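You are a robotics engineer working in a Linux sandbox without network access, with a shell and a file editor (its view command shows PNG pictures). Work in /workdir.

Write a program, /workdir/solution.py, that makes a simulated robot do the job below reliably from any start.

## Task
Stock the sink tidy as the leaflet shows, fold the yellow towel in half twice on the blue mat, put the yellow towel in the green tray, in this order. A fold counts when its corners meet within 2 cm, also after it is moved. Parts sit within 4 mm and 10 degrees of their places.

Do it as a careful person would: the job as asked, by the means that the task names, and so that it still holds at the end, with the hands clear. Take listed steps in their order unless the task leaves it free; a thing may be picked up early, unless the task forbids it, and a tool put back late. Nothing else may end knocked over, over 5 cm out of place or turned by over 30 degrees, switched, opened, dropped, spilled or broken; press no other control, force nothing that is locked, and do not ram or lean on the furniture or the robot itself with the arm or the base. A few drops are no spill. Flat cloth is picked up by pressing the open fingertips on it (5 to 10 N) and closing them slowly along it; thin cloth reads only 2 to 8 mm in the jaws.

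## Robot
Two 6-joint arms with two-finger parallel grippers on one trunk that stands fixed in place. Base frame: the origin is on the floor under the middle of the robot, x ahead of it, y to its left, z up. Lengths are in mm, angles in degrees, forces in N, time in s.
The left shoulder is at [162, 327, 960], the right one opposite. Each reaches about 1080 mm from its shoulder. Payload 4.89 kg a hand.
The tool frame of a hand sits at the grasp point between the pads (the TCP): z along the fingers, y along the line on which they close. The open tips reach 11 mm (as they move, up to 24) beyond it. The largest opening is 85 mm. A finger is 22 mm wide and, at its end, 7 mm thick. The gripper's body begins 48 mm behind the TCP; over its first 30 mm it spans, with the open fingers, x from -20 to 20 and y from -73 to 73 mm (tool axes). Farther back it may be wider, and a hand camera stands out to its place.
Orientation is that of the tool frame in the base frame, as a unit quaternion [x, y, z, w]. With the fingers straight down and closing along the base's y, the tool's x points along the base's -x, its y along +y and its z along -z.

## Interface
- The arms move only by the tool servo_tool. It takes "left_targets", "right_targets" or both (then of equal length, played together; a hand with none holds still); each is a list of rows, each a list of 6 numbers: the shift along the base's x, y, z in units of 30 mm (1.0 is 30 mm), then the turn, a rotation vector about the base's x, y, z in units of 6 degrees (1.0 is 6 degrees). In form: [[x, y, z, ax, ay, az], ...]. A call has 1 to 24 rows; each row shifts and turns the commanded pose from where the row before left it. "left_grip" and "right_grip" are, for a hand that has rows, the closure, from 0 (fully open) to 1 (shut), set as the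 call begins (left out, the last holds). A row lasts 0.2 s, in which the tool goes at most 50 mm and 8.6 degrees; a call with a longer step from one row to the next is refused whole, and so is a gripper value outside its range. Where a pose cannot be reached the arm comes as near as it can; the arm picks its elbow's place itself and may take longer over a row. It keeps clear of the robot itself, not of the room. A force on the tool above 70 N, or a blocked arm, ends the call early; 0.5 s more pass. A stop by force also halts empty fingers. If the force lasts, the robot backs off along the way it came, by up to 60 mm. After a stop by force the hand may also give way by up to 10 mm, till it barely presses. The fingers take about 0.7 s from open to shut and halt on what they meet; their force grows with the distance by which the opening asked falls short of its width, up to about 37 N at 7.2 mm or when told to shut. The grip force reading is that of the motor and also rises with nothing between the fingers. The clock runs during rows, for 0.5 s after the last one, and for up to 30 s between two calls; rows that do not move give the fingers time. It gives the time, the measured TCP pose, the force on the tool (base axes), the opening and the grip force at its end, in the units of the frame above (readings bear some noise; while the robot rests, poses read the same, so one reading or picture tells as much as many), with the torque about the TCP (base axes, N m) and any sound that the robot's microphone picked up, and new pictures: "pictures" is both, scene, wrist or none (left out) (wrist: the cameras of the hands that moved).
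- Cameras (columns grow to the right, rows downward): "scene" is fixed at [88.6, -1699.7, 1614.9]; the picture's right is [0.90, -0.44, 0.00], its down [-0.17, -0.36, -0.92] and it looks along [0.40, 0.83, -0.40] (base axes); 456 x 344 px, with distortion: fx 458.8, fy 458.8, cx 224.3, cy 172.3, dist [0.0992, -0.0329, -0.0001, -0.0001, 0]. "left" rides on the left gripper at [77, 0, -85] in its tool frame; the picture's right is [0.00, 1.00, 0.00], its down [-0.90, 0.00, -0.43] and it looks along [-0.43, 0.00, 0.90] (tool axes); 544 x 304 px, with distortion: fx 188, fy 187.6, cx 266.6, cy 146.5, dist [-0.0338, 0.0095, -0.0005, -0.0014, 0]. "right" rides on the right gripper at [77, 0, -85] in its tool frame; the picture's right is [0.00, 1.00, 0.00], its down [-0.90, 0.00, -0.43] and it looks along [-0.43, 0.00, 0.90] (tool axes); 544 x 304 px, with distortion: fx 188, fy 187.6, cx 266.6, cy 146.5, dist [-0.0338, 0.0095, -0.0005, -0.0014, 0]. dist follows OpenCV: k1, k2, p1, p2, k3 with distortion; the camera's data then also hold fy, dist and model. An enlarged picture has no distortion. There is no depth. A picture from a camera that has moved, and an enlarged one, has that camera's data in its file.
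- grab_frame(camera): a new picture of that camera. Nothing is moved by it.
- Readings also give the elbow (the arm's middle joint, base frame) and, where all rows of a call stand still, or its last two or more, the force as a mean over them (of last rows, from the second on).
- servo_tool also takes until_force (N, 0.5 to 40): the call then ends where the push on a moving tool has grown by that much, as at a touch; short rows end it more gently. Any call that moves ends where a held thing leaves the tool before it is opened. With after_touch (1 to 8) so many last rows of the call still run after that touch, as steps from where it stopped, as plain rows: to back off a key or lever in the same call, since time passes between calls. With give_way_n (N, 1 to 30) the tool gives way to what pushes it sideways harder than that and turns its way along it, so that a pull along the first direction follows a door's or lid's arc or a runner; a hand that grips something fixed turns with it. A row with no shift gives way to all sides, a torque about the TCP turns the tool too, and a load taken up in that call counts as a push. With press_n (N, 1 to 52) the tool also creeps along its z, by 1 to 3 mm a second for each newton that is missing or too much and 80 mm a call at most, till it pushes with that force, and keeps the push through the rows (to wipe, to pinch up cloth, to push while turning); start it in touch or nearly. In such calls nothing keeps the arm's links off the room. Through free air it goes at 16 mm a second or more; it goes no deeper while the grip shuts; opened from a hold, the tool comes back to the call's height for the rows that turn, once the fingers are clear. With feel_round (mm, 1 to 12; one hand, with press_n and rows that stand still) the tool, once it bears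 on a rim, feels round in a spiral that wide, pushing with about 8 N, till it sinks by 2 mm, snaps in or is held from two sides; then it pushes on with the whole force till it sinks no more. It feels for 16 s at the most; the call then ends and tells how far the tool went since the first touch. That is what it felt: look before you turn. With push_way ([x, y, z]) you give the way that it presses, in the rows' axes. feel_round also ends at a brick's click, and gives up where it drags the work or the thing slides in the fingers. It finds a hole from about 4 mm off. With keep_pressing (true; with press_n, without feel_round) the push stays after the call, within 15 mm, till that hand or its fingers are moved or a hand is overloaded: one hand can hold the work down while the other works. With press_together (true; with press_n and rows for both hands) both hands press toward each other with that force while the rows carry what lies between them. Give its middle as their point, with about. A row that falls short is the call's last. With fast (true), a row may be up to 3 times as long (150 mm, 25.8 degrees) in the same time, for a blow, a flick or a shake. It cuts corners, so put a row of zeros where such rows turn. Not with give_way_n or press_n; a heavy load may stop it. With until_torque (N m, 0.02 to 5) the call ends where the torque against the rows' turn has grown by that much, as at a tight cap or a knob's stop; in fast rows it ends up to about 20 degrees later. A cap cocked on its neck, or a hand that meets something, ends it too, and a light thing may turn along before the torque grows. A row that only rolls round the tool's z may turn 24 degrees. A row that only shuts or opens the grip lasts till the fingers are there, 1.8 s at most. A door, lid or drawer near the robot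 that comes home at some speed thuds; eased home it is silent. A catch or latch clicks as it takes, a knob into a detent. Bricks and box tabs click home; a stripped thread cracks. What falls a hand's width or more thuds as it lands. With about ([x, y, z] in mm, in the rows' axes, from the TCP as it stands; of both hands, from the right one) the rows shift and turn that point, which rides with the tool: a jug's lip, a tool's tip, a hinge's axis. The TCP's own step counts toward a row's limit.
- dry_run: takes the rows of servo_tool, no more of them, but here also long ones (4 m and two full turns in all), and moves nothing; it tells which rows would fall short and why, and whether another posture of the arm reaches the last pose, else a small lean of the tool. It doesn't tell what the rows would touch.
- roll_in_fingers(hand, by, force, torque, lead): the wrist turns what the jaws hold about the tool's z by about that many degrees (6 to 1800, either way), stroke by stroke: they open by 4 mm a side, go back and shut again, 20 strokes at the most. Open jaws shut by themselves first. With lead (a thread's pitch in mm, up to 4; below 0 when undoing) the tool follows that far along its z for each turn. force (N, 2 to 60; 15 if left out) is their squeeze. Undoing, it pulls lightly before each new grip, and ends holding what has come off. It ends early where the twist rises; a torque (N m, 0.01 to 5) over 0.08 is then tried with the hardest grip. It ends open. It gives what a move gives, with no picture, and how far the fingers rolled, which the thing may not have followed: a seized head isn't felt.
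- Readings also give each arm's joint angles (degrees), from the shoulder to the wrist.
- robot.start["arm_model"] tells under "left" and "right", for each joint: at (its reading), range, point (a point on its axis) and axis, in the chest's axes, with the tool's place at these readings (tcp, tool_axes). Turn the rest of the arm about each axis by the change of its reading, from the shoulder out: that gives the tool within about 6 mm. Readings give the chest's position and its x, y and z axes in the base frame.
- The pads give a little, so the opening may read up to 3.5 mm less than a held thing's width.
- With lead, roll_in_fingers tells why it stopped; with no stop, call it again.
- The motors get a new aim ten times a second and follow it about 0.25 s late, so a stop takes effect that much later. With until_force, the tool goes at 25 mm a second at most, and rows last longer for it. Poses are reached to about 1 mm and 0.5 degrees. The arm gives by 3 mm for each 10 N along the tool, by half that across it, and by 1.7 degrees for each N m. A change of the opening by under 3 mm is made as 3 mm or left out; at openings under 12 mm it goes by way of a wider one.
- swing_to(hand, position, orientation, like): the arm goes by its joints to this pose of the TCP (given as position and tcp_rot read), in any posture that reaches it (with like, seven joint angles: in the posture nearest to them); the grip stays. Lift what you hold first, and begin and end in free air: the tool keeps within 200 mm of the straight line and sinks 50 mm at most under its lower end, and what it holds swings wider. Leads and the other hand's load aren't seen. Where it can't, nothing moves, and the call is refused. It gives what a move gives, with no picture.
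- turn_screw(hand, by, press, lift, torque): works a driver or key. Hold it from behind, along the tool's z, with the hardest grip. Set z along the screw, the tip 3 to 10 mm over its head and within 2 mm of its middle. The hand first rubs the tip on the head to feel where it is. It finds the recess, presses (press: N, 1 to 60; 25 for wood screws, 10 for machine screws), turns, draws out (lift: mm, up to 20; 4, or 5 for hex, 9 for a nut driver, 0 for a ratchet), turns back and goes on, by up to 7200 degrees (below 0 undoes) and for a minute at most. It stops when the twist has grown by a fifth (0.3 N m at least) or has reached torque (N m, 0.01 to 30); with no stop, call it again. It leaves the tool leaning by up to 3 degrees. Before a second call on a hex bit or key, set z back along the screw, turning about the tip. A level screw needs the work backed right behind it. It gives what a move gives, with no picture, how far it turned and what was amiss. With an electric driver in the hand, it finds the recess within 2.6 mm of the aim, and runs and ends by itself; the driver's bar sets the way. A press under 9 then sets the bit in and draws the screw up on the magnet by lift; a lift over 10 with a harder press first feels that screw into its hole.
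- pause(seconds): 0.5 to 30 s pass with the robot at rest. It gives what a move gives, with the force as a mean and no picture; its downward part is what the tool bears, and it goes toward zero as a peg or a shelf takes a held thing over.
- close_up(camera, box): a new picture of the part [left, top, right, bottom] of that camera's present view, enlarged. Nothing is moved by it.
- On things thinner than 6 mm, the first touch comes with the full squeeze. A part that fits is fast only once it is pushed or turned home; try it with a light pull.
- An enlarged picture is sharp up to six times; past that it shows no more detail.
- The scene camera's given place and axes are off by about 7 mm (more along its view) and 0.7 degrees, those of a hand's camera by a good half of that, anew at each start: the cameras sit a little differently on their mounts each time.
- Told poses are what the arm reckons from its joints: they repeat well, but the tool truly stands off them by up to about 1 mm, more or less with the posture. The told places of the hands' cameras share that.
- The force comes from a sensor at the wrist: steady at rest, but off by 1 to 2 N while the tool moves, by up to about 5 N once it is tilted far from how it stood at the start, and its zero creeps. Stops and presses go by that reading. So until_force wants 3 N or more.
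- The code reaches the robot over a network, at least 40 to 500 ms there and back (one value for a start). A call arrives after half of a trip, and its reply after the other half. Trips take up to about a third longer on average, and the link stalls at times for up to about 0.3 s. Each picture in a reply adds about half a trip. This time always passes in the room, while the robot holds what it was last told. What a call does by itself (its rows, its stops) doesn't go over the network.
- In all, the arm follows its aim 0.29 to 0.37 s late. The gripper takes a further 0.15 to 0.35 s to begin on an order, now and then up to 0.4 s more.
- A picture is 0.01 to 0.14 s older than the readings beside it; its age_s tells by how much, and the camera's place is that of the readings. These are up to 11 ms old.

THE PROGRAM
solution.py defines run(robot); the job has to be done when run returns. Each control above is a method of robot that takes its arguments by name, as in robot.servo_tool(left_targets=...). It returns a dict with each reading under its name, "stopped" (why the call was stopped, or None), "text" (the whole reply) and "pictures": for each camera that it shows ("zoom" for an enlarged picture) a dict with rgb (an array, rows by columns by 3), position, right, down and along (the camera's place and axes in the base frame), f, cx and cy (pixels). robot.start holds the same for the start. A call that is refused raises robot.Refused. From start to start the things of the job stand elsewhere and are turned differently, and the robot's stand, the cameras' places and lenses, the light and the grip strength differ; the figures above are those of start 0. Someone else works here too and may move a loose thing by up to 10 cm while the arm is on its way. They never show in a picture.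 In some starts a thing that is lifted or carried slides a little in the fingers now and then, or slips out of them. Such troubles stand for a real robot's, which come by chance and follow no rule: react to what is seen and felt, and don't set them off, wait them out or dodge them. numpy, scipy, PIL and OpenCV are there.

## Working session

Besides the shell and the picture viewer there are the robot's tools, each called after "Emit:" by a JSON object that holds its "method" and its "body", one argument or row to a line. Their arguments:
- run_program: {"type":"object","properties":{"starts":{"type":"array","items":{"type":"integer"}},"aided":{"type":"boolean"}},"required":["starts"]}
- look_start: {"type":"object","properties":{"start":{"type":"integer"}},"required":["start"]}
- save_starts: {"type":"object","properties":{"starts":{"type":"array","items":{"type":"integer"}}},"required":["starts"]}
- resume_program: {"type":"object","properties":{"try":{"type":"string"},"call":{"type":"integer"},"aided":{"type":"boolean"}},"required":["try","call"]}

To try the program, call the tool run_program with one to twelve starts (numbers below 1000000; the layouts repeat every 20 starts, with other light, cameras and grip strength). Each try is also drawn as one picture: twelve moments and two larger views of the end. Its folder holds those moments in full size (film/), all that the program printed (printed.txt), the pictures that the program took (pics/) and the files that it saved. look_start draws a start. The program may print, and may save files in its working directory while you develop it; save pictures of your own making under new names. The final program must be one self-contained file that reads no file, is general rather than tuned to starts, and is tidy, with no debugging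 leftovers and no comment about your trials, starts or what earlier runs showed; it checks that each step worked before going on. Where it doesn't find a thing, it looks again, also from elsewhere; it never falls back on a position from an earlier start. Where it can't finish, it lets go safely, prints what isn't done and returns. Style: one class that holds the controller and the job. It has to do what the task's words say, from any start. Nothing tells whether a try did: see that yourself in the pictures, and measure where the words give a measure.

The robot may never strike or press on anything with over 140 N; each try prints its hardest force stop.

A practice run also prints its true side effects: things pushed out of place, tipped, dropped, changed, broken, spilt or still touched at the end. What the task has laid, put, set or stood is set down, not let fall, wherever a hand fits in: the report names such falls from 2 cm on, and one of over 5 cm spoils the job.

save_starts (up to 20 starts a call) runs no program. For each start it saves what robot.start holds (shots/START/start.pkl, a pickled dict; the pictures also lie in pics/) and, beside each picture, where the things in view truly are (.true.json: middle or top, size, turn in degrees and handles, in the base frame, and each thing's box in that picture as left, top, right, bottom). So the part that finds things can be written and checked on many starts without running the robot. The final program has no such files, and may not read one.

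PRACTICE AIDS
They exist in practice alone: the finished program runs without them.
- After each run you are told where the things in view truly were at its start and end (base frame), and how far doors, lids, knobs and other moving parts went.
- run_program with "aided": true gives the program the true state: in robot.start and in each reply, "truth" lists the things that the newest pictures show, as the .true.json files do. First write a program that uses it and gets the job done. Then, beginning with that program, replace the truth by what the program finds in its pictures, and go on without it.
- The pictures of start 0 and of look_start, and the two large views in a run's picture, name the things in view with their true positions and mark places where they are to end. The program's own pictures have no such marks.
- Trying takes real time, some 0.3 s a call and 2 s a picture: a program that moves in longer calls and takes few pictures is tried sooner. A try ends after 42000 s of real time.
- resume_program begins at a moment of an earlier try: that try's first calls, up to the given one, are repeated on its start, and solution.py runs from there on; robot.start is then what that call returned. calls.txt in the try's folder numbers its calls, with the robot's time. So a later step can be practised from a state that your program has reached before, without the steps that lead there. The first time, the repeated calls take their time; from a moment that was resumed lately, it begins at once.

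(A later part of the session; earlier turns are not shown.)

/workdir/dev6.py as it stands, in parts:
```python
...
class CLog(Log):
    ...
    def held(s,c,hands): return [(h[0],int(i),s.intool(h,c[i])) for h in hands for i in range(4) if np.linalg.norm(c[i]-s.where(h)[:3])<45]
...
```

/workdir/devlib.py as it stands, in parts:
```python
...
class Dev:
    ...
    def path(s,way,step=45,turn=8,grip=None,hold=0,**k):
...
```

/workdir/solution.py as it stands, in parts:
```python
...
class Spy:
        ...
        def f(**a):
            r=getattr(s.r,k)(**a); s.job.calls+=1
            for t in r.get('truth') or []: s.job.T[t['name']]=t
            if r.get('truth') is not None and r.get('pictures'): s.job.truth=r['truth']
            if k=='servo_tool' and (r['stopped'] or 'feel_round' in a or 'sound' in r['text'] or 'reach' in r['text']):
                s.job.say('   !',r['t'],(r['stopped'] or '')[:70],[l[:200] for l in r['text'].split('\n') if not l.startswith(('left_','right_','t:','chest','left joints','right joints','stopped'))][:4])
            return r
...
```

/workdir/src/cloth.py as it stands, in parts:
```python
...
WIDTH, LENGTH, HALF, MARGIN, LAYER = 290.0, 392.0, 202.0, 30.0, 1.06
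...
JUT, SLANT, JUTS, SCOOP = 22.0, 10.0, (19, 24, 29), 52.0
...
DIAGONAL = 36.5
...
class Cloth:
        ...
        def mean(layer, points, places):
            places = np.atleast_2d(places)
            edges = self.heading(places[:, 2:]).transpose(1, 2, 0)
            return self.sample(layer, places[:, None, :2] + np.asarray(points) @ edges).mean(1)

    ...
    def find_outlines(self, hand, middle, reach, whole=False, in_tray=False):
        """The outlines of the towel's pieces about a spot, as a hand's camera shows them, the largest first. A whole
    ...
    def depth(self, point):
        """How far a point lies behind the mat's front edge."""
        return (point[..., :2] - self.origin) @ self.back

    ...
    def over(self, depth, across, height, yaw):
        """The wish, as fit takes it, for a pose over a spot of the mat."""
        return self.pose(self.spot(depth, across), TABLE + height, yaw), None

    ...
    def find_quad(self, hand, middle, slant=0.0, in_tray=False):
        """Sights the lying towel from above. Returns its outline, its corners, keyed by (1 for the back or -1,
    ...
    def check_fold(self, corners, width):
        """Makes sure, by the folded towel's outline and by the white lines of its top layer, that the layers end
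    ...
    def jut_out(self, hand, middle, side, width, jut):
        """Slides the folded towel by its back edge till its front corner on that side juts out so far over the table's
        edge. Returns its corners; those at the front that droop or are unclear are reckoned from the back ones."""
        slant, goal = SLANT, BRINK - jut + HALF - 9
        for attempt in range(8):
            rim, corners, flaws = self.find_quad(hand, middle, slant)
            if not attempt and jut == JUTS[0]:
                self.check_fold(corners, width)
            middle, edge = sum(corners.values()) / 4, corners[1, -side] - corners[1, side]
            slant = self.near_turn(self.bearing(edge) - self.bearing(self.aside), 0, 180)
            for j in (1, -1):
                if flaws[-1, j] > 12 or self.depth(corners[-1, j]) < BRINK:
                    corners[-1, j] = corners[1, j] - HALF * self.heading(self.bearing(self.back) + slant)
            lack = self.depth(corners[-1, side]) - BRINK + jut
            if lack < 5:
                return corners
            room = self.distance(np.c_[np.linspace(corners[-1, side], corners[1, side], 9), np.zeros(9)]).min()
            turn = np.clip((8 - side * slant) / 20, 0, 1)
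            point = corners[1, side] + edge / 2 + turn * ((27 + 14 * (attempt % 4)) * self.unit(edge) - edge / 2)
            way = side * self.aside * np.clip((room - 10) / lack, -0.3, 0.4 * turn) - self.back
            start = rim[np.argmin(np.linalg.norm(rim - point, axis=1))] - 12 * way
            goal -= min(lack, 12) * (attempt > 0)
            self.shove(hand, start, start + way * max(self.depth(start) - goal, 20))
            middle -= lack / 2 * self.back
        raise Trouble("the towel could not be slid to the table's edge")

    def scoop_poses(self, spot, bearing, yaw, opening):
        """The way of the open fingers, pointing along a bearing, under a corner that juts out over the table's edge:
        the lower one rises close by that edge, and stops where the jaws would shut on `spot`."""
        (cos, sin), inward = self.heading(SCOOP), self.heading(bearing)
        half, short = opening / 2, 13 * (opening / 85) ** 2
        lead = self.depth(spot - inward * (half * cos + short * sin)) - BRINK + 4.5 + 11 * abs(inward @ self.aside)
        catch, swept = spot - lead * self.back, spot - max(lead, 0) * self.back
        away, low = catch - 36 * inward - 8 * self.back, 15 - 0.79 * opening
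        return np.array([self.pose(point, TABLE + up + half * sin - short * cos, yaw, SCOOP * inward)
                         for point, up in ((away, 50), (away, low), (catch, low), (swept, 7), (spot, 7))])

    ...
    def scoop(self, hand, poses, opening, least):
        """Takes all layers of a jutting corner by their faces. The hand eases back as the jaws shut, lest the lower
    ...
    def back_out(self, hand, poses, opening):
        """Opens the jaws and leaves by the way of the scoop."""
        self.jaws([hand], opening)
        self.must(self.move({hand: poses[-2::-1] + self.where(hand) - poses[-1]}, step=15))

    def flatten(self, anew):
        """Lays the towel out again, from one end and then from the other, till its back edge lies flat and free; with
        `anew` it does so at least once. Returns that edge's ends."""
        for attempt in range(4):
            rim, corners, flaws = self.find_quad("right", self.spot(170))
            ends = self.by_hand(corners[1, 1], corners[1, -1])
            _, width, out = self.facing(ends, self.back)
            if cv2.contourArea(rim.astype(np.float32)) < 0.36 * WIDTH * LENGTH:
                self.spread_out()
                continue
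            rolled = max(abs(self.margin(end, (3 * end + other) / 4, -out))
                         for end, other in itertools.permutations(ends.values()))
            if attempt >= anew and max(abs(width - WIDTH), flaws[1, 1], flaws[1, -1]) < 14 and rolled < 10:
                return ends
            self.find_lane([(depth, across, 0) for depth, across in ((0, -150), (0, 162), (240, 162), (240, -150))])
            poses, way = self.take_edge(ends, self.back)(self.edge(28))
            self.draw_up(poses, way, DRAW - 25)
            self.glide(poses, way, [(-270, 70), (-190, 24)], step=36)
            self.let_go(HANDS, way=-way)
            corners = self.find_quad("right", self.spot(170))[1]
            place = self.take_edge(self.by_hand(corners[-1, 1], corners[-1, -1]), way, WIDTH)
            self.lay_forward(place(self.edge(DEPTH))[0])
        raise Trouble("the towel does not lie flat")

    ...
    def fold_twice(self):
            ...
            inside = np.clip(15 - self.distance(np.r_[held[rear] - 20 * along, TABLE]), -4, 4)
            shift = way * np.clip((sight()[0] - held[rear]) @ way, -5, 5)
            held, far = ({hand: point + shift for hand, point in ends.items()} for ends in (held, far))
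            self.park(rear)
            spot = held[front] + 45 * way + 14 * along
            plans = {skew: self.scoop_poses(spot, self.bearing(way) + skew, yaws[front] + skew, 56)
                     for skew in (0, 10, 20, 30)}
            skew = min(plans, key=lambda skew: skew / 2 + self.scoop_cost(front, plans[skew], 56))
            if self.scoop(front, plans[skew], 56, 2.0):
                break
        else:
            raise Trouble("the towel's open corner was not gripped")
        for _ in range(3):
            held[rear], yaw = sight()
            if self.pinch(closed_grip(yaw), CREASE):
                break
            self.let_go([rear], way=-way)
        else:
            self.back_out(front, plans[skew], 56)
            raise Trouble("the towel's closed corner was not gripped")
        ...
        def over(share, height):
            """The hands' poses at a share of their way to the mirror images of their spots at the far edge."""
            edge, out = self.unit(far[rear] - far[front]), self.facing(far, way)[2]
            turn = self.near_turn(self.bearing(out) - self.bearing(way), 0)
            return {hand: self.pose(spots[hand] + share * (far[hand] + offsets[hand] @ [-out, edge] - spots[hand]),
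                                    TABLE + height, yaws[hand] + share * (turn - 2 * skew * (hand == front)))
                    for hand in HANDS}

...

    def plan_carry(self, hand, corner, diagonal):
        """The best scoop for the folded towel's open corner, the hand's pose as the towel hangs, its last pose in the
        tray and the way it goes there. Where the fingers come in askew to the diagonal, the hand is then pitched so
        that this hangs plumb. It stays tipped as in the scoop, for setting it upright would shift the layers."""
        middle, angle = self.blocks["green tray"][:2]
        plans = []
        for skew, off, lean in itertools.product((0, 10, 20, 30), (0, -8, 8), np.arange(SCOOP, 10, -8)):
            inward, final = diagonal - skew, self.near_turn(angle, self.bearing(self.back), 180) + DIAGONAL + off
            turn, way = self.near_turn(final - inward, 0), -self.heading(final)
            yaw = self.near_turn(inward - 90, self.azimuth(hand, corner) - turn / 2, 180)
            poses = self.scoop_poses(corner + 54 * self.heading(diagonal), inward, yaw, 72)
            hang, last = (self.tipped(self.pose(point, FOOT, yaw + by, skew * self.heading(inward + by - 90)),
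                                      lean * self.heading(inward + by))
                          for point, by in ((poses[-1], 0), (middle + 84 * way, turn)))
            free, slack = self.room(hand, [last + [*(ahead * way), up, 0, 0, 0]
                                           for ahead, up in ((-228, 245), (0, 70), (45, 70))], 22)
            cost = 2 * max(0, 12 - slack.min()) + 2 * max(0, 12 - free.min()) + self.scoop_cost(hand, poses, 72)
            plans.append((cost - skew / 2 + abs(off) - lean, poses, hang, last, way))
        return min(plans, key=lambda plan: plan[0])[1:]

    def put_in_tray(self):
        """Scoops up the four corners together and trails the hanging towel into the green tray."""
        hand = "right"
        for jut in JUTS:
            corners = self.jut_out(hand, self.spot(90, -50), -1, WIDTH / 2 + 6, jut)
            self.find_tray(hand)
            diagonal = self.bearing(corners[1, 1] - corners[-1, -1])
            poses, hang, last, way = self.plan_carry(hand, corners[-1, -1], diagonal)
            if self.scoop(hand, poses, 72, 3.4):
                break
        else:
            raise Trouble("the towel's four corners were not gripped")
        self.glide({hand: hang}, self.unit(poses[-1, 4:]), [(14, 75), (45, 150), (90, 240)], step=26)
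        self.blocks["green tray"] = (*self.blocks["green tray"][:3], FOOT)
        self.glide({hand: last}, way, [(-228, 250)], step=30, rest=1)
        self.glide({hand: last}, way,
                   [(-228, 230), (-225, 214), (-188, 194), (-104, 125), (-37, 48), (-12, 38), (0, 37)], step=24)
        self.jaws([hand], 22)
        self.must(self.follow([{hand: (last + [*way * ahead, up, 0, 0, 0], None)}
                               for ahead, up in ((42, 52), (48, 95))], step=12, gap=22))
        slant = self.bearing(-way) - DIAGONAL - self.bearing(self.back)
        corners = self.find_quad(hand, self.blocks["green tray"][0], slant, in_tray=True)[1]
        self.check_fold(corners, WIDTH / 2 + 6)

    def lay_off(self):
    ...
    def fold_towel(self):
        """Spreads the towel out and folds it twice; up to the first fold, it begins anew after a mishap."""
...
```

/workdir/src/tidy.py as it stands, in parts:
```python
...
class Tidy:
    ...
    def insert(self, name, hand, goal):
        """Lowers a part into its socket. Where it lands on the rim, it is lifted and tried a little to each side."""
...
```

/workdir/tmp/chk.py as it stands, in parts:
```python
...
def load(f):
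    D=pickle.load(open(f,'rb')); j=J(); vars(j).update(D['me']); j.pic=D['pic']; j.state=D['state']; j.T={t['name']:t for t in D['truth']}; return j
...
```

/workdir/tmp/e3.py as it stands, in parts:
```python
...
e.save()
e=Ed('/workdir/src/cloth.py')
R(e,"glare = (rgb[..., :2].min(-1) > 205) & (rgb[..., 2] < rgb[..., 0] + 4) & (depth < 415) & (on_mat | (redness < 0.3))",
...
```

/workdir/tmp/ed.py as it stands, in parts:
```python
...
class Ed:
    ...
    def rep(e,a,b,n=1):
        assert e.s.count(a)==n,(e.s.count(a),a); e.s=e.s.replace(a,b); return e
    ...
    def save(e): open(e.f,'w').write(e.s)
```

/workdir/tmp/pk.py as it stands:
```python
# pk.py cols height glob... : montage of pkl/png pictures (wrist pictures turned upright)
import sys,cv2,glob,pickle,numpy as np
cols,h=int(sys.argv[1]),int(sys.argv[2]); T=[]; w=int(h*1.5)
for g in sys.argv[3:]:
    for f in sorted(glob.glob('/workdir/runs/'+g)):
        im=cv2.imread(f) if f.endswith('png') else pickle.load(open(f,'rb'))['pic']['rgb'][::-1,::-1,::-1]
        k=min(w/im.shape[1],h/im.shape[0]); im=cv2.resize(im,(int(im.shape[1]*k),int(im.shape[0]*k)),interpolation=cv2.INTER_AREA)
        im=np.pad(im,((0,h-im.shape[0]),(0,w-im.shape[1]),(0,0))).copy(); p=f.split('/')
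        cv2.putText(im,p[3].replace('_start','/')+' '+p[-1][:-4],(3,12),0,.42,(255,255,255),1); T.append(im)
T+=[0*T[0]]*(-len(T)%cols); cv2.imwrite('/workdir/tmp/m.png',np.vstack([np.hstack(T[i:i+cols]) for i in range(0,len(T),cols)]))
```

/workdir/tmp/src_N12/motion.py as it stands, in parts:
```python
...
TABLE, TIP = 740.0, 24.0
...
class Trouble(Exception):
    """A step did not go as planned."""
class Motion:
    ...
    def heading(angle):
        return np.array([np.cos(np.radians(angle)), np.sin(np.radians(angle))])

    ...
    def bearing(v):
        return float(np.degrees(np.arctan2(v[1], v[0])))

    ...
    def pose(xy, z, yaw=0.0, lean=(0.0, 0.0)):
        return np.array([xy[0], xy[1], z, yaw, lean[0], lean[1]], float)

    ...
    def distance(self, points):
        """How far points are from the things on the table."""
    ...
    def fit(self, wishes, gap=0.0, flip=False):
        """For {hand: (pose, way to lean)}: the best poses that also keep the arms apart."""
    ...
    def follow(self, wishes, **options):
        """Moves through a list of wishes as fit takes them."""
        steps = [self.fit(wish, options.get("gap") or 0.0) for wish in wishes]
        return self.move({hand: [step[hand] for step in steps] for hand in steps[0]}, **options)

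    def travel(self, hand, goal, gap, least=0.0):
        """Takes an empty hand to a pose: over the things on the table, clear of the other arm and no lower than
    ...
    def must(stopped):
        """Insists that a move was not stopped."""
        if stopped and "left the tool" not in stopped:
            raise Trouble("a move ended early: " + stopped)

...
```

```bash
cd /workdir; ls runs/084_start535 | grep -A9 landed | tr '\n' ' '; sed -n 268,280p runs/084_start535/log.txt | cut -c1-220; grep "^QUAD jut_out\|mv shove.* 738\|mv shove.* 739" runs/083_start515/log.txt | cut -c1-120; N=$(ls runs/084_start535 | grep landed | cut -c1-3); python3 tmp/pk.py 3 340 $(ls runs/084_start535 | grep -A6 landed | sed 's/^/084_start535\//')
```

```text
046_landed.png 047_find_quadr.pkl 048_find_quadr.pkl 049_find_quadr.pkl 050_find_quadr.pkl 051_find_quadr.pkl 052_find_quadr.pkl 053_find_trayr.pkl 054_miss.png 055_find_quadr.pkl   mv follow 417.8 {'l': [630, -211, 850, 10, 0, 0], 'r': [806, -166, 830, 10, -11, -4]} [('l', [71, 61]), ('r', [4, 67])] ap 22 err [2.2, 0.4] gap [28.0, 28.4] 
PEEK landed [[3, -160, 9], [9, -150, 0], [5, -154, 2], [4, -162, 8]] 0.27
  mv travel 423.1 {'l': [430, 470, 1090, 0, 0, 0]} [('l', [148, 63])] ap 26 err [1.9] gap [28.0, 28.4] 
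  mv travel 426.9 {'r': [711, -65, 1000, -90, 0, 0]} [('r', [70, 66])] ap 381 err [0.6] gap [28.0, 85.2] 
 pic 047_find_quadr call 192
SHEET find_quad [[3, -160, 9], [9, -150, 0], [5, -154, 2], [4, -162, 8]] 0.27 d12,d03 6 2 spread 15 t 426.9 call 192
QUAD jut_out [[177, 23, 2], [211, -128, 7], [-31, -19, 3], [-2, -166, 5]]
  mv travel 430.1 {'r': [804, -142, 788, -90, -6, 0]} [('r', [31, 95])] ap 381 err [0.3] gap [28.0, 70.4] 
  mv shove 431.9 {'r': [804, -142, 738, -90, -6, 0]} [('r', [5, 98])] ap 430 err [0.7] gap [28.0, 70.4] 
   press 435.3 
  mv shove 435.3 {'r': [742, -124, 738, -90, -6, 0]} [('r', [3, 104])] ap 422 err [2.8] gap [28.0, 70.8] 
  mv shove 437.1 {'r': [746, -124, 808, -90, -6, 0]} [('r', [30, 143])] ap 420 err [2.3] gap [28.0, 70.4] 
  mv travel 439.4 {'r': [692, -88, 1000, -90, 0, 0]} [('r', [48, 142])] ap 381 err [0.2] gap [28.0, 85.2] 
QUAD jut_out [[154, 185, 3], [211, -108, 2], [-45, 146, 11], [8, -147, 3]]
QUAD jut_out [[189, 29, 4], [214, -121, 14], [-22, -6, 3], [7, -158, 7]]
  mv shove 594.4 {'r': [805, -127, 738, 90, -6, 0]} [('r', [17, 93])] ap 428 err [0.5] gap [27.7, 70.0] 
  mv shove 597.9 {'r': [740, -107, 738, 90, -6, 0]} [('r', [17, 98])] ap 417 err [2.2] gap [27.7, 70.8] 
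QUAD jut_out [[149, 40, 4], [175, -114, 12], [-62, 3, 3], [-30, -150, 6]]
  mv shove 609.0 {'r': [764, -106, 738, 90, -6, 0]} [('r', [35, 121])] ap 418 err [0.5] gap [27.7, 70.0] 
  mv shove 611.6 {'r': [728, -99, 738, 90, -6, 0]} [('r', [35, 126])] ap 414 err [2.3] gap [27.7, 70.8] 
QUAD jut_out [[137, 42, 3], [163, -112, 12], [-68, 4, 6], [-40, -147, 3]]
```

View /workdir/tmp/m.png

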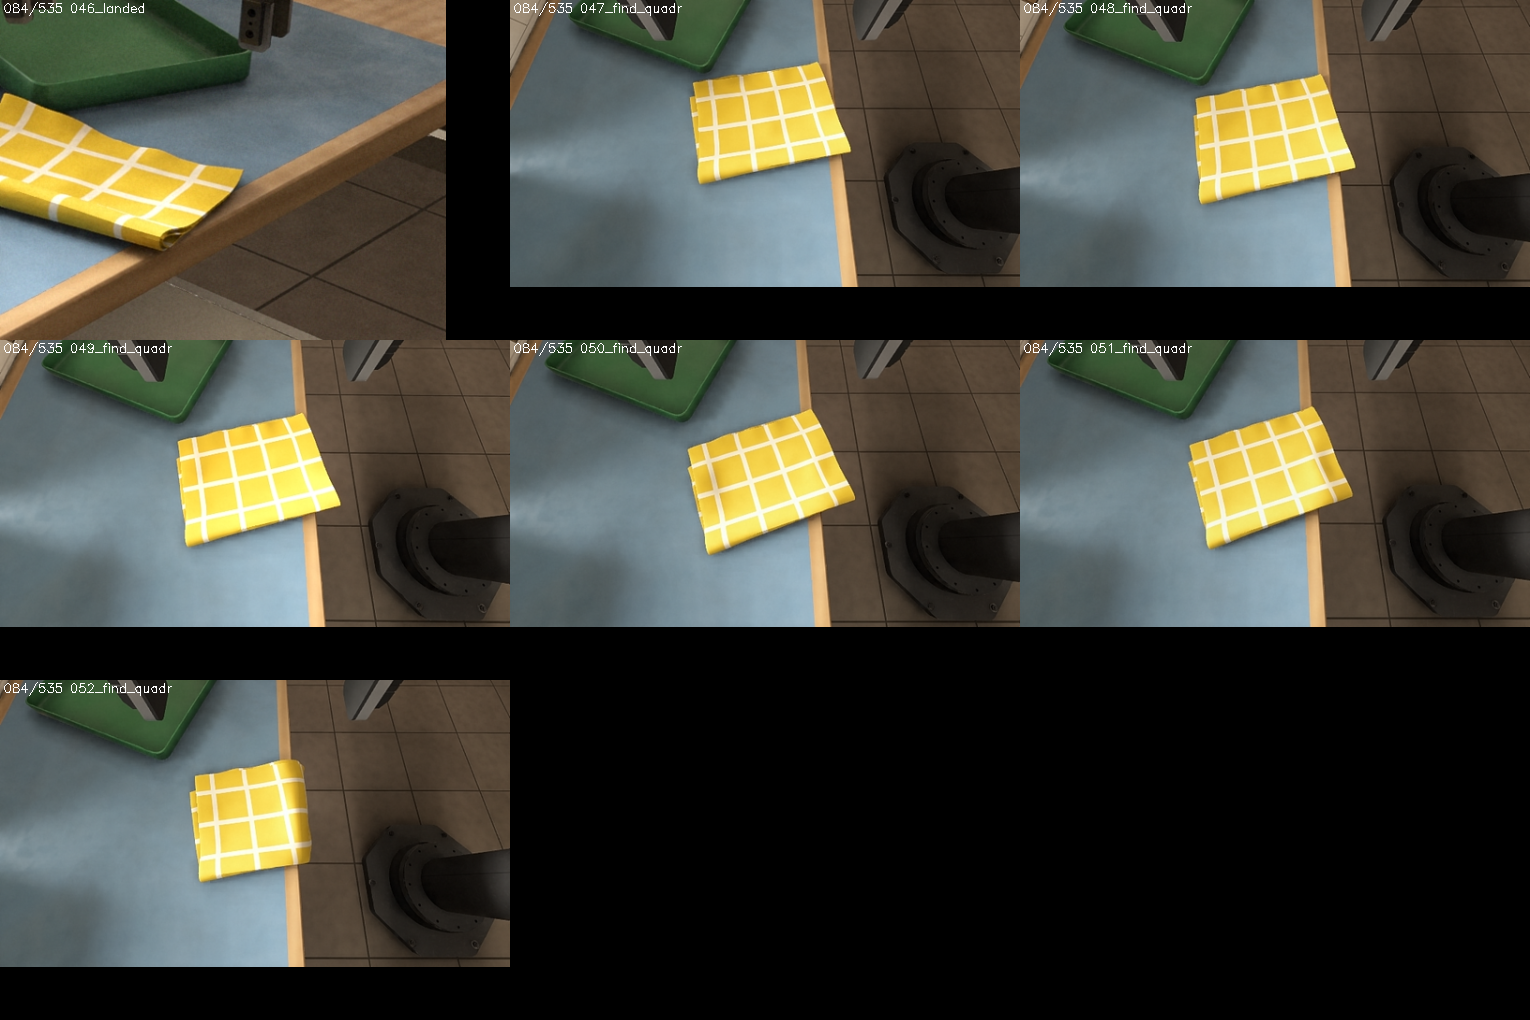

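```bash
cd /workdir; grep -h "^SHOT" runs/08[1-4]_*/log.txt | grep -v "'[lr]', 1\|'[lr]', 2" | sed 's/^SHOT \([a-z]*\) \[\[.*\]\] \[(/\1 [(/' | cut -c1-90 | awk '{print}' | sed "s/[lr]', //g; s/[(']//g" | cut -c1-62 | paste - - | head -30; grep "^SHOT\|^SHEET" runs/084_start542/log.txt | head -5 | cut -c1-200;  grep -h "^QUAD put_in_tray" runs/08[34]_*/log.txt | sed 's/.*tray //' | python3 -c "
import sys,json
print([max(c[2] for c in json.loads(l)) for l in sys.stdin])"; cat src/job.py
```

```text
SHOT g37 [[-30, 142, 29], [9, -142, 5], [10, -143, 7], [-30, 1	SHOT g19 [[-35, 145, 19], [9, -142, 5], [10, -143, 7], [-33, 1
SHOT g0 [[-35, 146, 19], [8, -142, 4], [8, -141, 6], [-34, 137	SHOT g19 [[-35, 141, 35], [8, -142, 4], [8, -141, 6], [-29, 14
SHOT g0 [[-37, 140, 35], [8, -142, 4], [8, -141, 6], [-31, 142	scoop [0, [12, 1, -16]), 3, [15, -1, -11])] 2.3 [-30, 129, 25]
scoop [0, [11, 0, -14]), 3, [12, 0, -13])] 2.2 [-25, 128, 25] 	scoop [0, [10, 0, -19]), 3, [13, -1, -16])] 2.4 [-26, 128, 24]
scoop [0, [13, 1, -22]), 3, [10, 0, -22])] 2.8 [-25, 122, 25] 	scoop [0, [0, 1, -23]), 3, [10, 0, -19])] 2.9 [-21, 120, 24] t
scoop [0, [6, 0, -23]), 3, [6, 0, -20])] 2.8 [-32, 123, 24] t 	scoop [0, [4, 1, -23]), 3, [8, -1, -21])] 2.8 [-29, 125, 25] t
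scoop [0, [12, 0, -21]), 3, [11, 0, -16])] 2.8 [-23, 123, 25] 	scoop [0, [11, 0, -19]), 3, [10, -1, -16])] 2.8 [-29, 123, 25]
scoop [0, [3, 0, -22]), 3, [1, 1, -18])] 2.9 [-23, 123, 24] t 	scoop [0, [9, 1, -23]), 3, [10, 0, -21])] 2.8 [-30, 121, 25] t
scoop [0, [11, 1, -17]), 3, [12, 0, -12])] 2.9 [-27, 128, 25] 	scoop [0, [7, 1, -23]), 3, [1, 0, -22])] 2.8 [-25, 123, 25] t 
scoop [0, [8, 0, -22]), 3, [13, 0, -21])] 2.9 [-28, 121, 25] t	scoop [0, [4, 0, -25]), 3, [5, -1, -22])] 2.8 [-29, 116, 24] t
miss [0, [-6, 1, -29]), 3, [20, 2, -3])] 3.2 [-38, -120, 28] t	miss [0, [6, 1, -3])] 2.4 [-38, -119, 29] t 549.2 call 247
scoop [0, [13, 1, -6]), 3, [19, 0, 2])] 4.0 [-39, -119, 28] t 	scoop [0, [3, 1, -21]), 3, [7, -1, -17])] 2.6 [-31, 124, 25] t
scoop [0, [3, 1, -21]), 3, [7, 0, -17])] 2.9 [-30, 124, 25] t 	miss [0, [-12, 0, -4])] 1.4 [-22, 123, 39] t 367.2 call 179
scoop [0, [-2, 0, -19])] 2.2 [-22, 122, 24] t 402.4 call 194	scoop [0, [10, 0, -21]), 3, [8, 0, -17])] 2.3 [-26, 125, 25] t
SHOT miss [[-40, 151, -1], [16, -139, 3], [22, -140, 19], [-42	scoop [0, [0, 0, -21]), 3, [5, -1, -21])] 2.7 [-37, 120, 25] t
scoop [0, [2, 0, -23]), 3, [5, 0, -21])] 2.4 [-29, 119, 24] t 	scoop [0, [-8, 0, -22]), 3, [-12, 0, -20])] 2.8 [-23, 121, 24]
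scoop [0, [8, 1, -23]), 3, [3, -1, -24])] 2.8 [-28, 122, 25] t	scoop [0, [4, 0, -24]), 3, [6, -1, -24])] 2.8 [-32, 115, 25] t
SHEET spread_out [[163, -16, 2], [327, -6, 1], [292, -94, 26], [120, -173, 0]] 0.25 d12,d03 98 163 spread 266 t 213.9 call 108
SHEET find_quad [[109, 145, 5], [83, -146, 2], [242, -175, 0], [246, 114, 13]] 0.54 d12,d03 162 141 spread 347 t 270.6 call 136
SHEET find_quad [[-39, 152, -1], [16, -139, 3], [22, -140, 19], [-41, 139, 0]] 0.52 d12,d03 17 13 spread 299 t 341.2 call 172
SHOT miss [[-40, 151, -1], [16, -139, 3], [22, -140, 19], [-42, 142, -1]] [] 0.0 [-23, 121, 39] t 367.6 call 184
SHEET find_quad [[-45, 148, -25], [16, -139, 2], [22, -140, 18], [-47, 137, -24]] 0.52 d12,d03 17 11 spread 299 t 380.4 call 189
[6, 7, 5, 6, 6, 6, 99, 5, 5, 99, 6, 6, 7, 5, 99, 4, 99, 3, 5, 6, 7, 6]
from tidy import *
from cloth import *


class Job:
    """Stocks the sink tidy, folds the towel twice and lays it into the green tray."""

    def __init__(self, robot):
        self.robot, self.state = robot, dict(robot.start)
        self.mounts = {hand: (np.zeros(4), -1) for hand in HANDS}
        self.gains, self.blocks, self.parts, self.homes = {}, {}, {}, {}
        self.origin = self.back = self.aside = self.near = self.lane = self.tidy = self.stripes = None

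    def work(self):
        """Does the steps in their order, as far as they succeed, and takes the hands clear."""
        steps = [("finding the things", self.survey), ("stocking the sink tidy", self.stock_tidy),
                 ("folding the towel", self.fold_towel), ("putting the towel into the green tray", self.put_in_tray)]
        try:
            while steps:
                steps[0][1]()
                del steps[0]
        except Exception as trouble:
            print(f"Not done: {', '.join(name for name, _ in steps)} ({trouble}).")
        try:
            self.lay_off()
            for hand in HANDS:
                self.park(hand)
        except Exception as trouble:
            print(f"The hands could not be taken clear ({trouble}).")
```

```bash
cd /workdir; grep -n "def travel" -A32 src/motion.py; grep -n "def follow" -A16 src/motion.py; grep -n "def fit" -A8 src/motion.py; sed -n 1,60p tmp/fake3.py
```

```text
217:    def travel(self, hand, goal, gap, least=0.0):
218-        """Takes an empty hand to a pose: over the things on the table, clear of the other arm and no lower than
219-        `least`."""
220-        now, other = self.where(hand), self.where(OTHER[hand])
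221-        home = self.unit([60, 420 * SIDE[hand]] - (now + goal)[:2] / 2)
222-        bow = np.array([0, 0.8, 1, 0.8, 0])
223-        plans = []
224-        for rise, wide in sorted(np.ndindex(10, 3), key=sum):
225-            z = max(least, min(now[2], goal[2])) + 35 * rise
226-            sloping = np.linspace(max(z, now[2]), max(z, goal[2]), 5)
227-            for heights in (sloping, sloping + 40 * bow, z):
228-                over = np.linspace(now, goal, 5) + 90 * wide * np.outer(bow, [*home, 0, 0, 0, 0])
229-                over[:, 2] = heights
230-                over = [q if slack > 8 else self.options(hand, q, None, gap)[0][0]
231-                        for q, slack in zip(over, self.arm(hand, over, gap)[2])]
232-                way = np.array([now, *over, goal])
233-                poses = np.linspace(way[:-1], way[1:], 10, axis=1).reshape(-1, 6)
234-                free, slack = self.room(hand, poses[10:-10], gap)
235-                pair = (poses, other[None]) if hand == "left" else (other[None], poses)
236-                apart = self.apart(*pair, gap)[1:-1]
237-                fault = max(0, 12 - free.min()) + max(0, 10 - apart.min()) + max(0, 2 - slack.min())
238-                plans.append((40 * fault + np.linalg.norm(np.diff(way[:, :3], axis=0), axis=1).sum(), way))
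239-            if min(cost for cost, _ in plans) < np.abs(goal - now)[:3].sum() + 70 * (rise + wide):
240-                break
241-        way = min(plans, key=lambda plan: plan[0])[1]
242-        bends = np.abs(np.diff(way, 2, axis=0)).max(1) > 1e-6
243-        way = [q for q, before, bend in zip(way[1:], way, [*bends, True]) if bend and np.abs(q - before).max() > 1]
244-        self.must(self.move({hand: way or [goal]}, gap=gap, rest=1))
245-
246-    @staticmethod
247-    def must(stopped):
248-        """Insists that a move was not stopped."""
249-        if stopped and "left the tool" not in stopped:
212:    def follow(self, wishes, **options):
213-        """Moves through a list of wishes as fit takes them."""
214-        steps = [self.fit(wish, options.get("gap") or 0.0) for wish in wishes]
215-        return self.move({hand: [step[hand] for step in steps] for hand in steps[0]}, **options)
216-
217-    def travel(self, hand, goal, gap, least=0.0):
218-        """Takes an empty hand to a pose: over the things on the table, clear of the other arm and no lower than
219-        `least`."""
220-        now, other = self.where(hand), self.where(OTHER[hand])
221-        home = self.unit([60, 420 * SIDE[hand]] - (now + goal)[:2] / 2)
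222-        bow = np.array([0, 0.8, 1, 0.8, 0])
223-        plans = []
224-        for rise, wide in sorted(np.ndindex(10, 3), key=sum):
225-            z = max(least, min(now[2], goal[2])) + 35 * rise
226-            sloping = np.linspace(max(z, now[2]), max(z, goal[2]), 5)
227-            for heights in (sloping, sloping + 40 * bow, z):
228-                over = np.linspace(now, goal, 5) + 90 * wide * np.outer(bow, [*home, 0, 0, 0, 0])
203:    def fit(self, wishes, gap=0.0, flip=False):
204-        """For {hand: (pose, way to lean)}: the best poses that also keep the arms apart."""
205-        (left, first), (right, second) = (self.options(hand, *wishes[hand], gap, flip) if hand in wishes else
206-                                          (self.where(hand)[None], np.zeros(1)) for hand in HANDS)
207-        i, j = np.indices((len(left), len(right))).reshape(2, -1)
208-        crowding = np.maximum(0, [[10], [22]] - self.apart(left[i], right[j], gap)).sum(0)
209-        k = np.argmin(first[i] + second[j] + 2 * crowding)
210-        return {hand: q for hand, q in zip(HANDS, (left[i[k]], right[j[k]])) if hand in wishes}
211-
# kinematic check of the cloth pipeline
import sys; sys.path[:0]=['/workdir','/workdir/src']
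from cloth import *
import pickle,os
LAY=pickle.load(open('/workdir/tmp/layouts.pkl','rb'))
I=lambda a: np.round(a).astype(int).tolist()
class F(Motion,Sight,Cloth):
    def __init__(s,n,var=0):
        L=s.L=LAY[n]; s.var=var; short=n in(3,6,18); t=L['white sink tidy']; c=np.array(t['centre'][:2]); side=-s.heading(t['yaw']); g=L['linen tray']
        s.C=np.array(L['yellow towel']['own_corners'])
        s.back=np.array([0,1.]) if short else np.array([1.,0]); s.aside=np.array([-s.back[1],s.back[0]]); s.near='right' if short else 'left'; s.origin=np.array([715,-230.]) if short else np.array([620,L['yellow towel']['centre'][1]+13])
        s.blocks={'brown tray':(c+side*50,t['yaw'],(190,330),752),'tidy':(c,t['yaw'],(64,282),766),'soap':(c-s.heading(t['yaw']+90)*88,t['yaw'],(48,80),793),'brush':(c+s.heading(t['yaw']+90)*46,t['yaw'],(47,47),812),'bottle':(c+s.heading(t['yaw']+90)*110,t['yaw'],(46,46),880),'green tray':(np.array(g['top'][:2]),g['yaw']+90,(272,207),768)}
        for k,(d,h) in enumerate(((425,60),(450,120),(480,190),(510,270))): s.blocks[k]=(s.origin+s.back*(d+150),s.bearing(s.back),(300,1200),TABLE+h)
        s.Q={h:s.pose((430,470*SIDE[h]),1090) for h in HANDS}; s.state={h+k:v for h in HANDS for k,v in (('_finger_gap',4.5),('_grasp_force',30),('_ft_force',[0,0,0]),('_wrist_torque',[0,0,0]))}; s.mounts={h:(0,1) for h in HANDS}; s.bad=[]; s.t=0; s.nc=0; s.no=0; s.all=[]
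    def where(s,h): return s.Q[h].copy()
    def servo(s,**k):
        s.t+=0.8+0.2*max(len(v) for v in k.values() if isinstance(v,list))
        for h in HANDS:
            if h+'_targets' in k:
                r=np.sum(k[h+'_targets'],0); s.Q[h]=s.Q[h]+[*(r[:3]*30+TIP*np.radians(6)*np.array([-r[4],r[3],0])),0,-r[4]*6,r[3]*6]
                s.state[h+'_ft_force']=[0,0,10*('press_n' in k)]
        return {'stopped':None}
    def move(s,ways,step=46,gap=None,rest=0,until_force=None,**k):
        if until_force: ways={h:[s.Q[h]+(w[0]-s.Q[h])*.55] for h,w in ways.items()}
        P=s.spread(ways,step); n=len(next(iter(P.values()))); g=gap if gap is not None else 4 if sys._getframe(2).f_code.co_name=='glide' else 30; s.t+=0.2*(n+rest)+0.6
        w=[(h[0],I([x.min() for x in s.room(h,P[h],g)])) for h in P]; ap=s.apart(*[P[h] if h in P else np.repeat(s.where(h)[None],n,0) for h in HANDS],g).min()
        f=sys._getframe(1); who=[]
        while f.f_code.co_name not in('fold_towel','<module>'): who.append(f.f_code.co_name); f=f.f_back
        why=[]
        for h in P:
            B,R,_=s.arm(h,P[h],g); keep=s.blocks
            for k in keep:
                s.blocks={k:keep[k]}; d=(s.distance(B[:,:-10])-R[:-10]).min(0)
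                if d.min()<3: why.append((h[0],k,int(d.argmin())))
            s.blocks=keep
        rec=('/'.join(who[::-1][-3:]),{h[0]:I(ways[h][-1]) for h in ways},[x[1] for x in w],round(ap),why); s.all.append(rec)
        if (min(min(x[1]) for x in w)<3 and not(who[0]=='scoop' and not why and w[0][1][1]>3)) or ap<5: s.bad.append(rec)
        for h in ways: s.Q[h]=np.array(ways[h][-1]); s.state[h+'_ft_force']=[0,0,0]
    def look(s,*a,**k): return None
    def calibrate(s,h): pass
    variant=eval(os.environ.get('V','0,56'))
    def snap(s,*a): return (0,0),1
    def margin(s,*a): return 0
    def check_fold(s,*a): pass
    def look_down(s,*a): return None
    def find_corners(s,p,m,half):
        b=s.bearing(s.back); return [(1.7,np.r_[s.C[1,:2],b+161,b+249])]
    def tips_of(s,*a): return [(s.C[0,:2],s.bearing(s.back)+4,60)] 
    def shove(s,hand,a,b):
        super().shove(hand,a,b); c,n=s.heading(-int(os.environ.get('R',4))); u=s.unit(b-a); s.P=(s.P-a-12*u)@np.array([[c,n],[-n,c]])+b-5*u
    def find_lane(s,*a):
        super().find_lane(*a); s.lanes=getattr(s,'lanes',[])+[I(s.spot(140))]
    def plan_carry(s,*a):
        r=super().plan_carry(*a); B,R,_=s.arm('right',r[2]+[0,0,28,0,0,0],22); s.plan=(I(r[2]),'way',round(s.bearing(r[3])),'lean',round(np.hypot(*r[2][4:])),'scoop',round(s.bearing(r[0][-1,4:])-s.bearing(s.back)),'low',round((B[0,:,2]-R-FOOT)[[2,3,*range(6,len(R))]].min())); return r

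    def sight_tail(s,tail,way): return {h:p+way for h,p in tail.items()},0
    def find_outlines(s,hand,m,reach,whole=0,**k):
        f=sys._getframe(2); who=f.f_code.co_name; s.no+=1
        box=lambda lo,hi,r,l: np.array([s.spot(*p) for p in ((lo,r),(lo,l),(hi,l),(hi,r))])
        if who=='flatten':
```

```bash
cd /workdir; cat > tmp/fix13.py <<'EOF'
import sys; sys.path.insert(0,'tmp')
from ed import Ed
e=Ed('src/cloth.py')
e.rep('''            if lack < 5:
''','''            if lack < 5 + attempt // 2:
''',1)
e.rep('''start + way * max(self.depth(start) - goal, 20))''','''start + way * np.clip(self.depth(start) - goal, 20, lack + 34 + 2 * attempt))''',1)
e.rep('''    def scoop_poses(self, spot, bearing, yaw, opening):
        """The way of the open fingers, pointing along a bearing, under a corner that juts out over the table's edge:
        the lower one rises close by that edge, and stops where the jaws would shut on `spot`."""''',
'''    def scoop_poses(self, spot, bearing, yaw, opening, least=-np.inf):
        """The way of the open fingers, pointing along a bearing, under a corner that juts out over the table's edge:
        the lower one rises close by that edge, and goes on, by `least` or more, till the jaws would shut on `spot`."""''',1)
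e.rep('''        catch, swept = spot - lead * self.back, spot - max(lead, 0) * self.back
''','''        catch, lead = spot - lead * self.back, max(lead, least)
        swept, spot = catch + min(lead, 0) * self.back, catch + lead * self.back
''',1)
e.rep('''    def plan_carry(self, hand, corner, diagonal):''','''    def plan_carry(self, hand, corner, diagonal, lead):''',1)
e.rep('''self.heading(diagonal), inward, yaw, 72)''','''self.heading(diagonal), inward, yaw, 72, lead)''',1)
e.rep('''self.plan_carry(hand, corners[-1, -1], diagonal)''','''self.plan_carry(hand, corners[-1, -1], diagonal, 3 + (jut - JUTS[0]) / 2)''',1)
e.rep('''    def flatten(self, anew):''','''    def smooth(self, hand, corner, bearing, yaw):
        """Strokes out over a corner, against a bearing, to lay it back if it is turned over."""
        wishes = [{hand: (self.pose(corner + run * self.heading(bearing), TABLE + up, yaw), None)}
                  for run, up in ((120, 60), (120, 15), (60, 15), (0, 15), (-5, 70))]
        self.travel(hand, self.fit(wishes[0], 28)[hand], 28, TABLE + 70)
        self.must(self.follow(wishes[1:], step=15, gap=28))

    def flatten(self, anew):''',1)
e.rep('''            if self.scoop(front, plans[skew], 56, 2.0):
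                break
''','''            if self.scoop(front, plans[skew], 56, 2.0):
                break
            self.smooth(front, held[front], self.bearing(way) + 45, yaws[front] + 45)
''',1)
e.rep('''        slant = self.bearing(-way) - DIAGONAL - self.bearing(self.back)
        corners = self.find_quad(hand, self.blocks["green tray"][0], slant, in_tray=True)[1]
        self.check_fold(corners, WIDTH / 2 + 6)
''','''        middle, slant = self.blocks["green tray"][0], self.bearing(-way) - DIAGONAL - self.bearing(self.back)
        self.check_fold(self.find_quad(hand, middle, slant, in_tray=True)[1], WIDTH / 2 + 6)
        rim = self.find_outlines(hand, middle, 240)[0]
        if np.mean(self.distance(np.c_[rim, np.zeros(len(rim))]) > 20) > 0.1:
            raise Trouble("the towel hangs out of the green tray")
''',1)
e.save()
EOF
python3 tmp/fix13.py; python3 tmp/wrap.py src/tidy.py src/cloth.py; sed -n 60,200p tmp/fake3.py; cat tmp/chk.py | head -40; grep -n "def distance" -A14 src/motion.py
```

```text
        if who=='flatten':
            s.nc+=1; s.P=box(0,225,-145,145) if s.nc>1 or not s.var else box(0,225,-145,115)
            if s.nc==2: s.P=box(70,300,-145,145)
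        elif who=='jut_out' and f.f_locals['attempt']==0:
            c,n=s.heading(SLANT); s.P=np.array([s.spot(*p) for p in np.array([(0,-145),(0,145*(f.f_locals['side']>0)),(200,145*(f.f_locals['side']>0)),(200,-145)])@np.array([[c,n],[-n,c]])+[BRINK-JUT+145*n,0]])
        elif who!='jut_out': s.P=box(0,200,0,140)
        r=s.lines(s.P[[0,1,2,3,0]],pitch=1)[0]
        if who=='jut_out': s.clear=getattr(s,'clear',[])+[round(s.distance(np.c_[r,np.full(len(r),742)]).min())]
        return [r]

    pass

    def find_end(s,hand,near,*a): return near,0

    def find_tip(s,hand,near,way,reach=40,chord=22):
        if chord==30: return s.tips_of()[0]
        d,a,f=[(110,-80,60),(160,-90,95),(70,-50,20),(150,-55,130)][s.var]
        return (s.spot(d,a),s.bearing(s.back)+f,90) if reach in(82,25) else (near,0,90)
    def find_tray(s,hand): s.look_over(hand,s.blocks['green tray'][0],280)
if __name__=='__main__':
  for a in sys.argv[1:]:
    n,var=map(int,(a+':0').split(':')[:2]); d=F(n,var); d.fold_towel(); d.put_in_tray()
    strip=np.array([[*d.spot(x,y),0] for x in range(0,301,25) for y in (-145,145)])
    if 1: print(a,'lane',d.lanes,'free',round(d.distance(strip).min()),'t',round(d.t),d.clear,d.plan)
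    for b in (d.all if a.endswith(':v') else d.bad): print('    ',*b)
# outlines and check_fold measures of all saved find_quad pictures
import sys,glob,pickle,re,ast,numpy as np
sys.path[:0]=['/workdir','/workdir/src']
from tidy import *
from cloth import *
class J(Motion,Sight,Tidy,Cloth):
    def look_over(s,*a): pass
    def look_down(s,*a): return s.pic
def load(f):
    D=pickle.load(open(f,'rb')); j=J(); vars(j).update(D['me']); j.pic=D['pic']; j.state=D['state']; j.T={t['name']:t for t in D['truth']}; return j
if __name__=='__main__':
    ims=[]
    for f in sys.argv[1:]:
        j=load(f); m=np.array(j.T['yellow towel']['centre'][:2]); tv=j.top_view(j.pic,m,170)
        rgb=j.sample(j.pic['rgb'],j.project(j.pic,j.grid(m,170,TABLE+2)))[:,:,::-1].copy()
        for c in j.T['yellow towel']['own_corners']: cv2.circle(rgb,tuple(int(x) for x in np.array(c[:2])-m+170),2,(0,0,255),-1)
        ims.append(np.vstack([rgb,(tv*255).astype(np.uint8)]))
    cv2.imwrite('tmp/m.png',np.hstack(ims))
124:    def distance(self, points):
125-        """How far points are from the things on the table."""
126-        least = np.full(points.shape[:-1], 999.0)
127-        for centre, angle, size, top in self.blocks.values():
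128-            c, s = self.heading(angle)
129-            d = points[..., :2] - centre
130-            out = np.stack([np.abs(d @ [c, s]) - size[0] / 2, np.abs(d @ [-s, c]) - size[1] / 2,
131-                            points[..., 2] - top], -1)
132-            least = np.minimum(least, np.linalg.norm(np.maximum(out, 0), axis=-1) + np.minimum(out.max(-1), 0))
133-        return least
134-
135-    def apart(self, left, right, gap):
136-        """The least distance between the arms for each pair of poses."""
137-        a, radii, _ = self.arm("left", left, gap)
138-        b = self.arm("right", right, gap)[0]
```

```bash
cd /workdir; cat > tmp/fake4.py <<'EOF'
import sys; sys.path.insert(0,'/workdir/tmp')
from fake3 import *
class G(F):
    def scoop(s,hand,poses,opening,least):
        r=super().scoop(hand,poses,opening,least); s.k=getattr(s,'k',{}); s.k[opening]=s.k.get(opening,0)+1
        if s.k[opening]<2: s.back_out(hand,poses,opening); return False
        return r
for a in sys.argv[1:]:
    d=G(int(a)); d.fold_towel()
    try: d.put_in_tray()
    except Trouble as t: print(t)
    print(a,[(r[1],r[2]) for r in d.all if 'smooth' in r[0]][-1:],[b for b in d.bad if 'smooth' in b[0] or 'put_in' in b[0]])
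EOF
(timeout 250 python3 tmp/fake4.py 0 3 5 6 11 > tmp/f4a.txt 2>&1 &) ; timeout 250 python3 tmp/fake4.py 13 15 18 9 2 2>&1 | cut -c1-420; sleep 3; cut -c1-420 tmp/f4a.txt
cat > tmp/intray.py <<'EOF'
import sys,glob; sys.path.insert(0,'/workdir/tmp')
from chk import *
for d in sorted(glob.glob('/workdir/runs/08[34]_*')):
    if 'QUAD put_in_tray' not in open(d+'/log.txt').read(): continue
    j=load(sorted(glob.glob(d+'/*find_quadr.pkl'))[-1]); rim=j.find_outlines('right',j.blocks['green tray'][0],240)[0]
    print(d[-3:],round(float(np.mean(j.distance(np.c_[rim,np.zeros(len(rim))])>20)),2),end='; ')
EOF
python3 tmp/intray.py
```

```text
the towel hangs out of the green tray
13 [({'l': [573, 7, 810, 55, 0, 0]}, [[70, 137]])] [('put_in_tray/scoop/back_out', {'r': [563, -243, 813, -78, 51, 11]}, [[-22, 286]], 448, [])]
the towel hangs out of the green tray
15 [({'l': [573, 105, 810, 55, 0, 0]}, [[70, 193]])] [('put_in_tray/scoop/back_out', {'r': [563, -138, 813, 102, 51, 11]}, [[-22, 272]], 389, [])]
the towel hangs out of the green tray
18 [({'r': [561, -277, 810, -35, 0, 0]}, [[70, 298]])] [('put_in_tray/scoop/back_out', {'r': [826, -287, 813, 12, -11, 51]}, [[-22, 101]], 464, [])]
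the towel hangs out of the green tray
9 [({'l': [573, 30, 810, 55, 0, 0]}, [[70, 151]])] [('put_in_tray/scoop/back_out', {'r': [563, -235, 813, -78, 51, 11]}, [[-22, 282]], 445, [])]
the towel hangs out of the green tray
2 [({'l': [573, 5, 810, 55, 0, 0]}, [[70, 135]])] [('put_in_tray/scoop/back_out', {'r': [563, -260, 813, -78, 51, 11]}, [[-22, 294]], 455, [])]
the towel hangs out of the green tray
0 [({'l': [573, -26, 810, 55, 0, 0]}, [[70, 116]])] [('put_in_tray/scoop/back_out', {'r': [563, -291, 813, -78, 51, 11]}, [[-22, 310]], 461, [])]
the towel hangs out of the green tray
3 [({'r': [570, -277, 810, -35, 0, 0]}, [[70, 289]])] [('put_in_tray/scoop/back_out', {'r': [835, -287, 813, 12, -11, 51]}, [[-22, 92]], 464, [])]
the towel hangs out of the green tray
5 [({'l': [573, -101, 810, 55, 0, 0]}, [[70, 66]])] [('put_in_tray/scoop/back_out', {'r': [563, -357, 813, -78, 51, 11]}, [[-22, 344]], 468, [])]
the towel hangs out of the green tray
6 [({'r': [558, -277, 810, -35, 0, 0]}, [[70, 300]])] [('put_in_tray/scoop/back_out', {'r': [815, -287, 813, 12, -11, 51]}, [[-22, 111]], 464, [])]
the towel hangs out of the green tray
11 [({'l': [573, -5, 810, 55, 0, 0]}, [[70, 129]])] [('put_in_tray/scoop/back_out', {'r': [563, -250, 813, -78, 51, 11]}, [[-22, 290]], 451, [])]
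512 0.0; 513 0.0; 514 0.0; 515 0.0; 516 0.0; 517 0.0; 518 0.02; 519 0.0; 522 0.0; 523 0.0; 527 0.0; 529 0.0; 532 0.0; 533 0.0; 535 0.22; 536 0.0; 538 0.0; 541 0.0; 542 0.0; 545 0.0; 546 0.0; 549 0.0; 
```

```bash
cd /workdir; cp -r src tmp/src_N13; python3 build.py solution.py; wc solution.py; python3 -m pyflakes solution.py 2>&1 | head; grep -n "^class\|^def \|^import\|^from\|print(\|open(\|truth\|pickle" solution.py; grep -n "#" solution.py | cut -c1-170; awk 'length>120' solution.py | wc -l; sed -n 1,12p solution.py; tail -8 solution.py; python3 - <<'EOF'
import ast,re
src=open('/workdir/solution.py').read(); t=ast.parse(src)
c=[n for n in t.body if isinstance(n,ast.ClassDef) and n.name=='Job'][0]
names=[f.name for f in c.body if isinstance(f,ast.FunctionDef)]
print('dups',[n for n in set(names) if names.count(n)>1]); print('unused',[n for n in names if len(re.findall(r'\.'+n+r'\b',src))==0])
consts=[x.id for n in t.body if isinstance(n,ast.Assign) for tg in n.targets for x in ast.walk(tg) if isinstance(x,ast.Name)]
print('unused consts',[k for k in consts if len(re.findall(r'\b'+k+r'\b',src))<2])
attrs=set(re.findall(r'self\.(\w+)',src)); assigned=set(x.attr for x in ast.walk(t) if isinstance(x,ast.Attribute) and isinstance(x.ctx,ast.Store))
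print('undefined',attrs-set(names)-assigned)
EOF
md5sum solution.py
```

```text
  1817  13672 108494 solution.py
python3.13: No module named pyflakes
4:from a short edge, lay it flat and fold it. Its layers are taken together where a corner juts out over the table's edge.
6:import itertools
8:import cv2
9:import numpy as np
10:from scipy.spatial.transform import Rotation as Rot
72:class Job:
90:            print(f"Not done: {', '.join(name for name, _ in steps)} ({trouble}).")
96:            print(f"The hands could not be taken clear ({trouble}).")
1025:                    print(f"Trying again: {trouble}.")
1809:                print(f"Trying again: {trouble}.")
1816:def run(robot):
15:# The height of the mat, and how far the shut fingertips reach beyond the tool's origin.
21:# Colours as the hand cameras show them; several for one name cover shade and glare.
35:# The parts in the leaflet's order: colours, the ratio of width to length if it is a block, the profile
36:# (height, radius or half length), the height of the fingertips and the width in the grip, its socket's
37:# place along the tidy and rim height, and by how much rounded edges make the socket seem too near.
48:# The heights of a tray's floor and of a socket's floor.
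52:# The least merit of a sighting that counts.
55:# The towel: its size, its length when doubled, how far its white lines run from the hem, and its thickness.
57:# Depths count from the mat's front edge: that of the table's edge, and that at which the towel is hung up.
59:# How far the towel's corner is laid over the table's edge, and at which slant; how far it is slid over it for
60:# each attempt at a scoop; and the lean of the fingers in a scoop.
62:# The opening from which shut jaws hold a buckled layer.
64:# The angle between the folded towel's diagonal and its long side.
66:# The kinds of pinch: the layers that they take, and the opening at which they begin.
68:# How far the hands draw the towel to lay its lower end flat, and its length from them to that end.
98:    # ---- Moving the arms
100:    # A pose is [x, y, z, yaw, lean x, lean y]: the place of the shut fingertips, the turn of the hand about
101:    # the vertical, and the angles by which the fingers point away from straight down.
352:    # ---- Seeing
716:    # ---- The sink tidy
1036:    # ---- The towel
0
"""Stocks the sink tidy, folds the yellow towel twice on the blue mat and lays it into the green tray.

Everything is found with the hand cameras. One hand sets the parts into their sockets. Both hands then hang the towel
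from a short edge, lay it flat and fold it. Its layers are taken together where a corner juts out over the table's edge.
"""
import itertools

import cv2
import numpy as np
from scipy.spatial.transform import Rotation as Rot

HANDS = ("left", "right")
                anew = not self.lay_off()
        else:
            raise RuntimeError("the towel is not folded")
        self.fold_twice()


def run(robot):
    Job(robot).work()
dups []
unused ['__init__']
unused consts []
undefined set()
0e3189971dbef7bacc69adeb07accef9  solution.py
```

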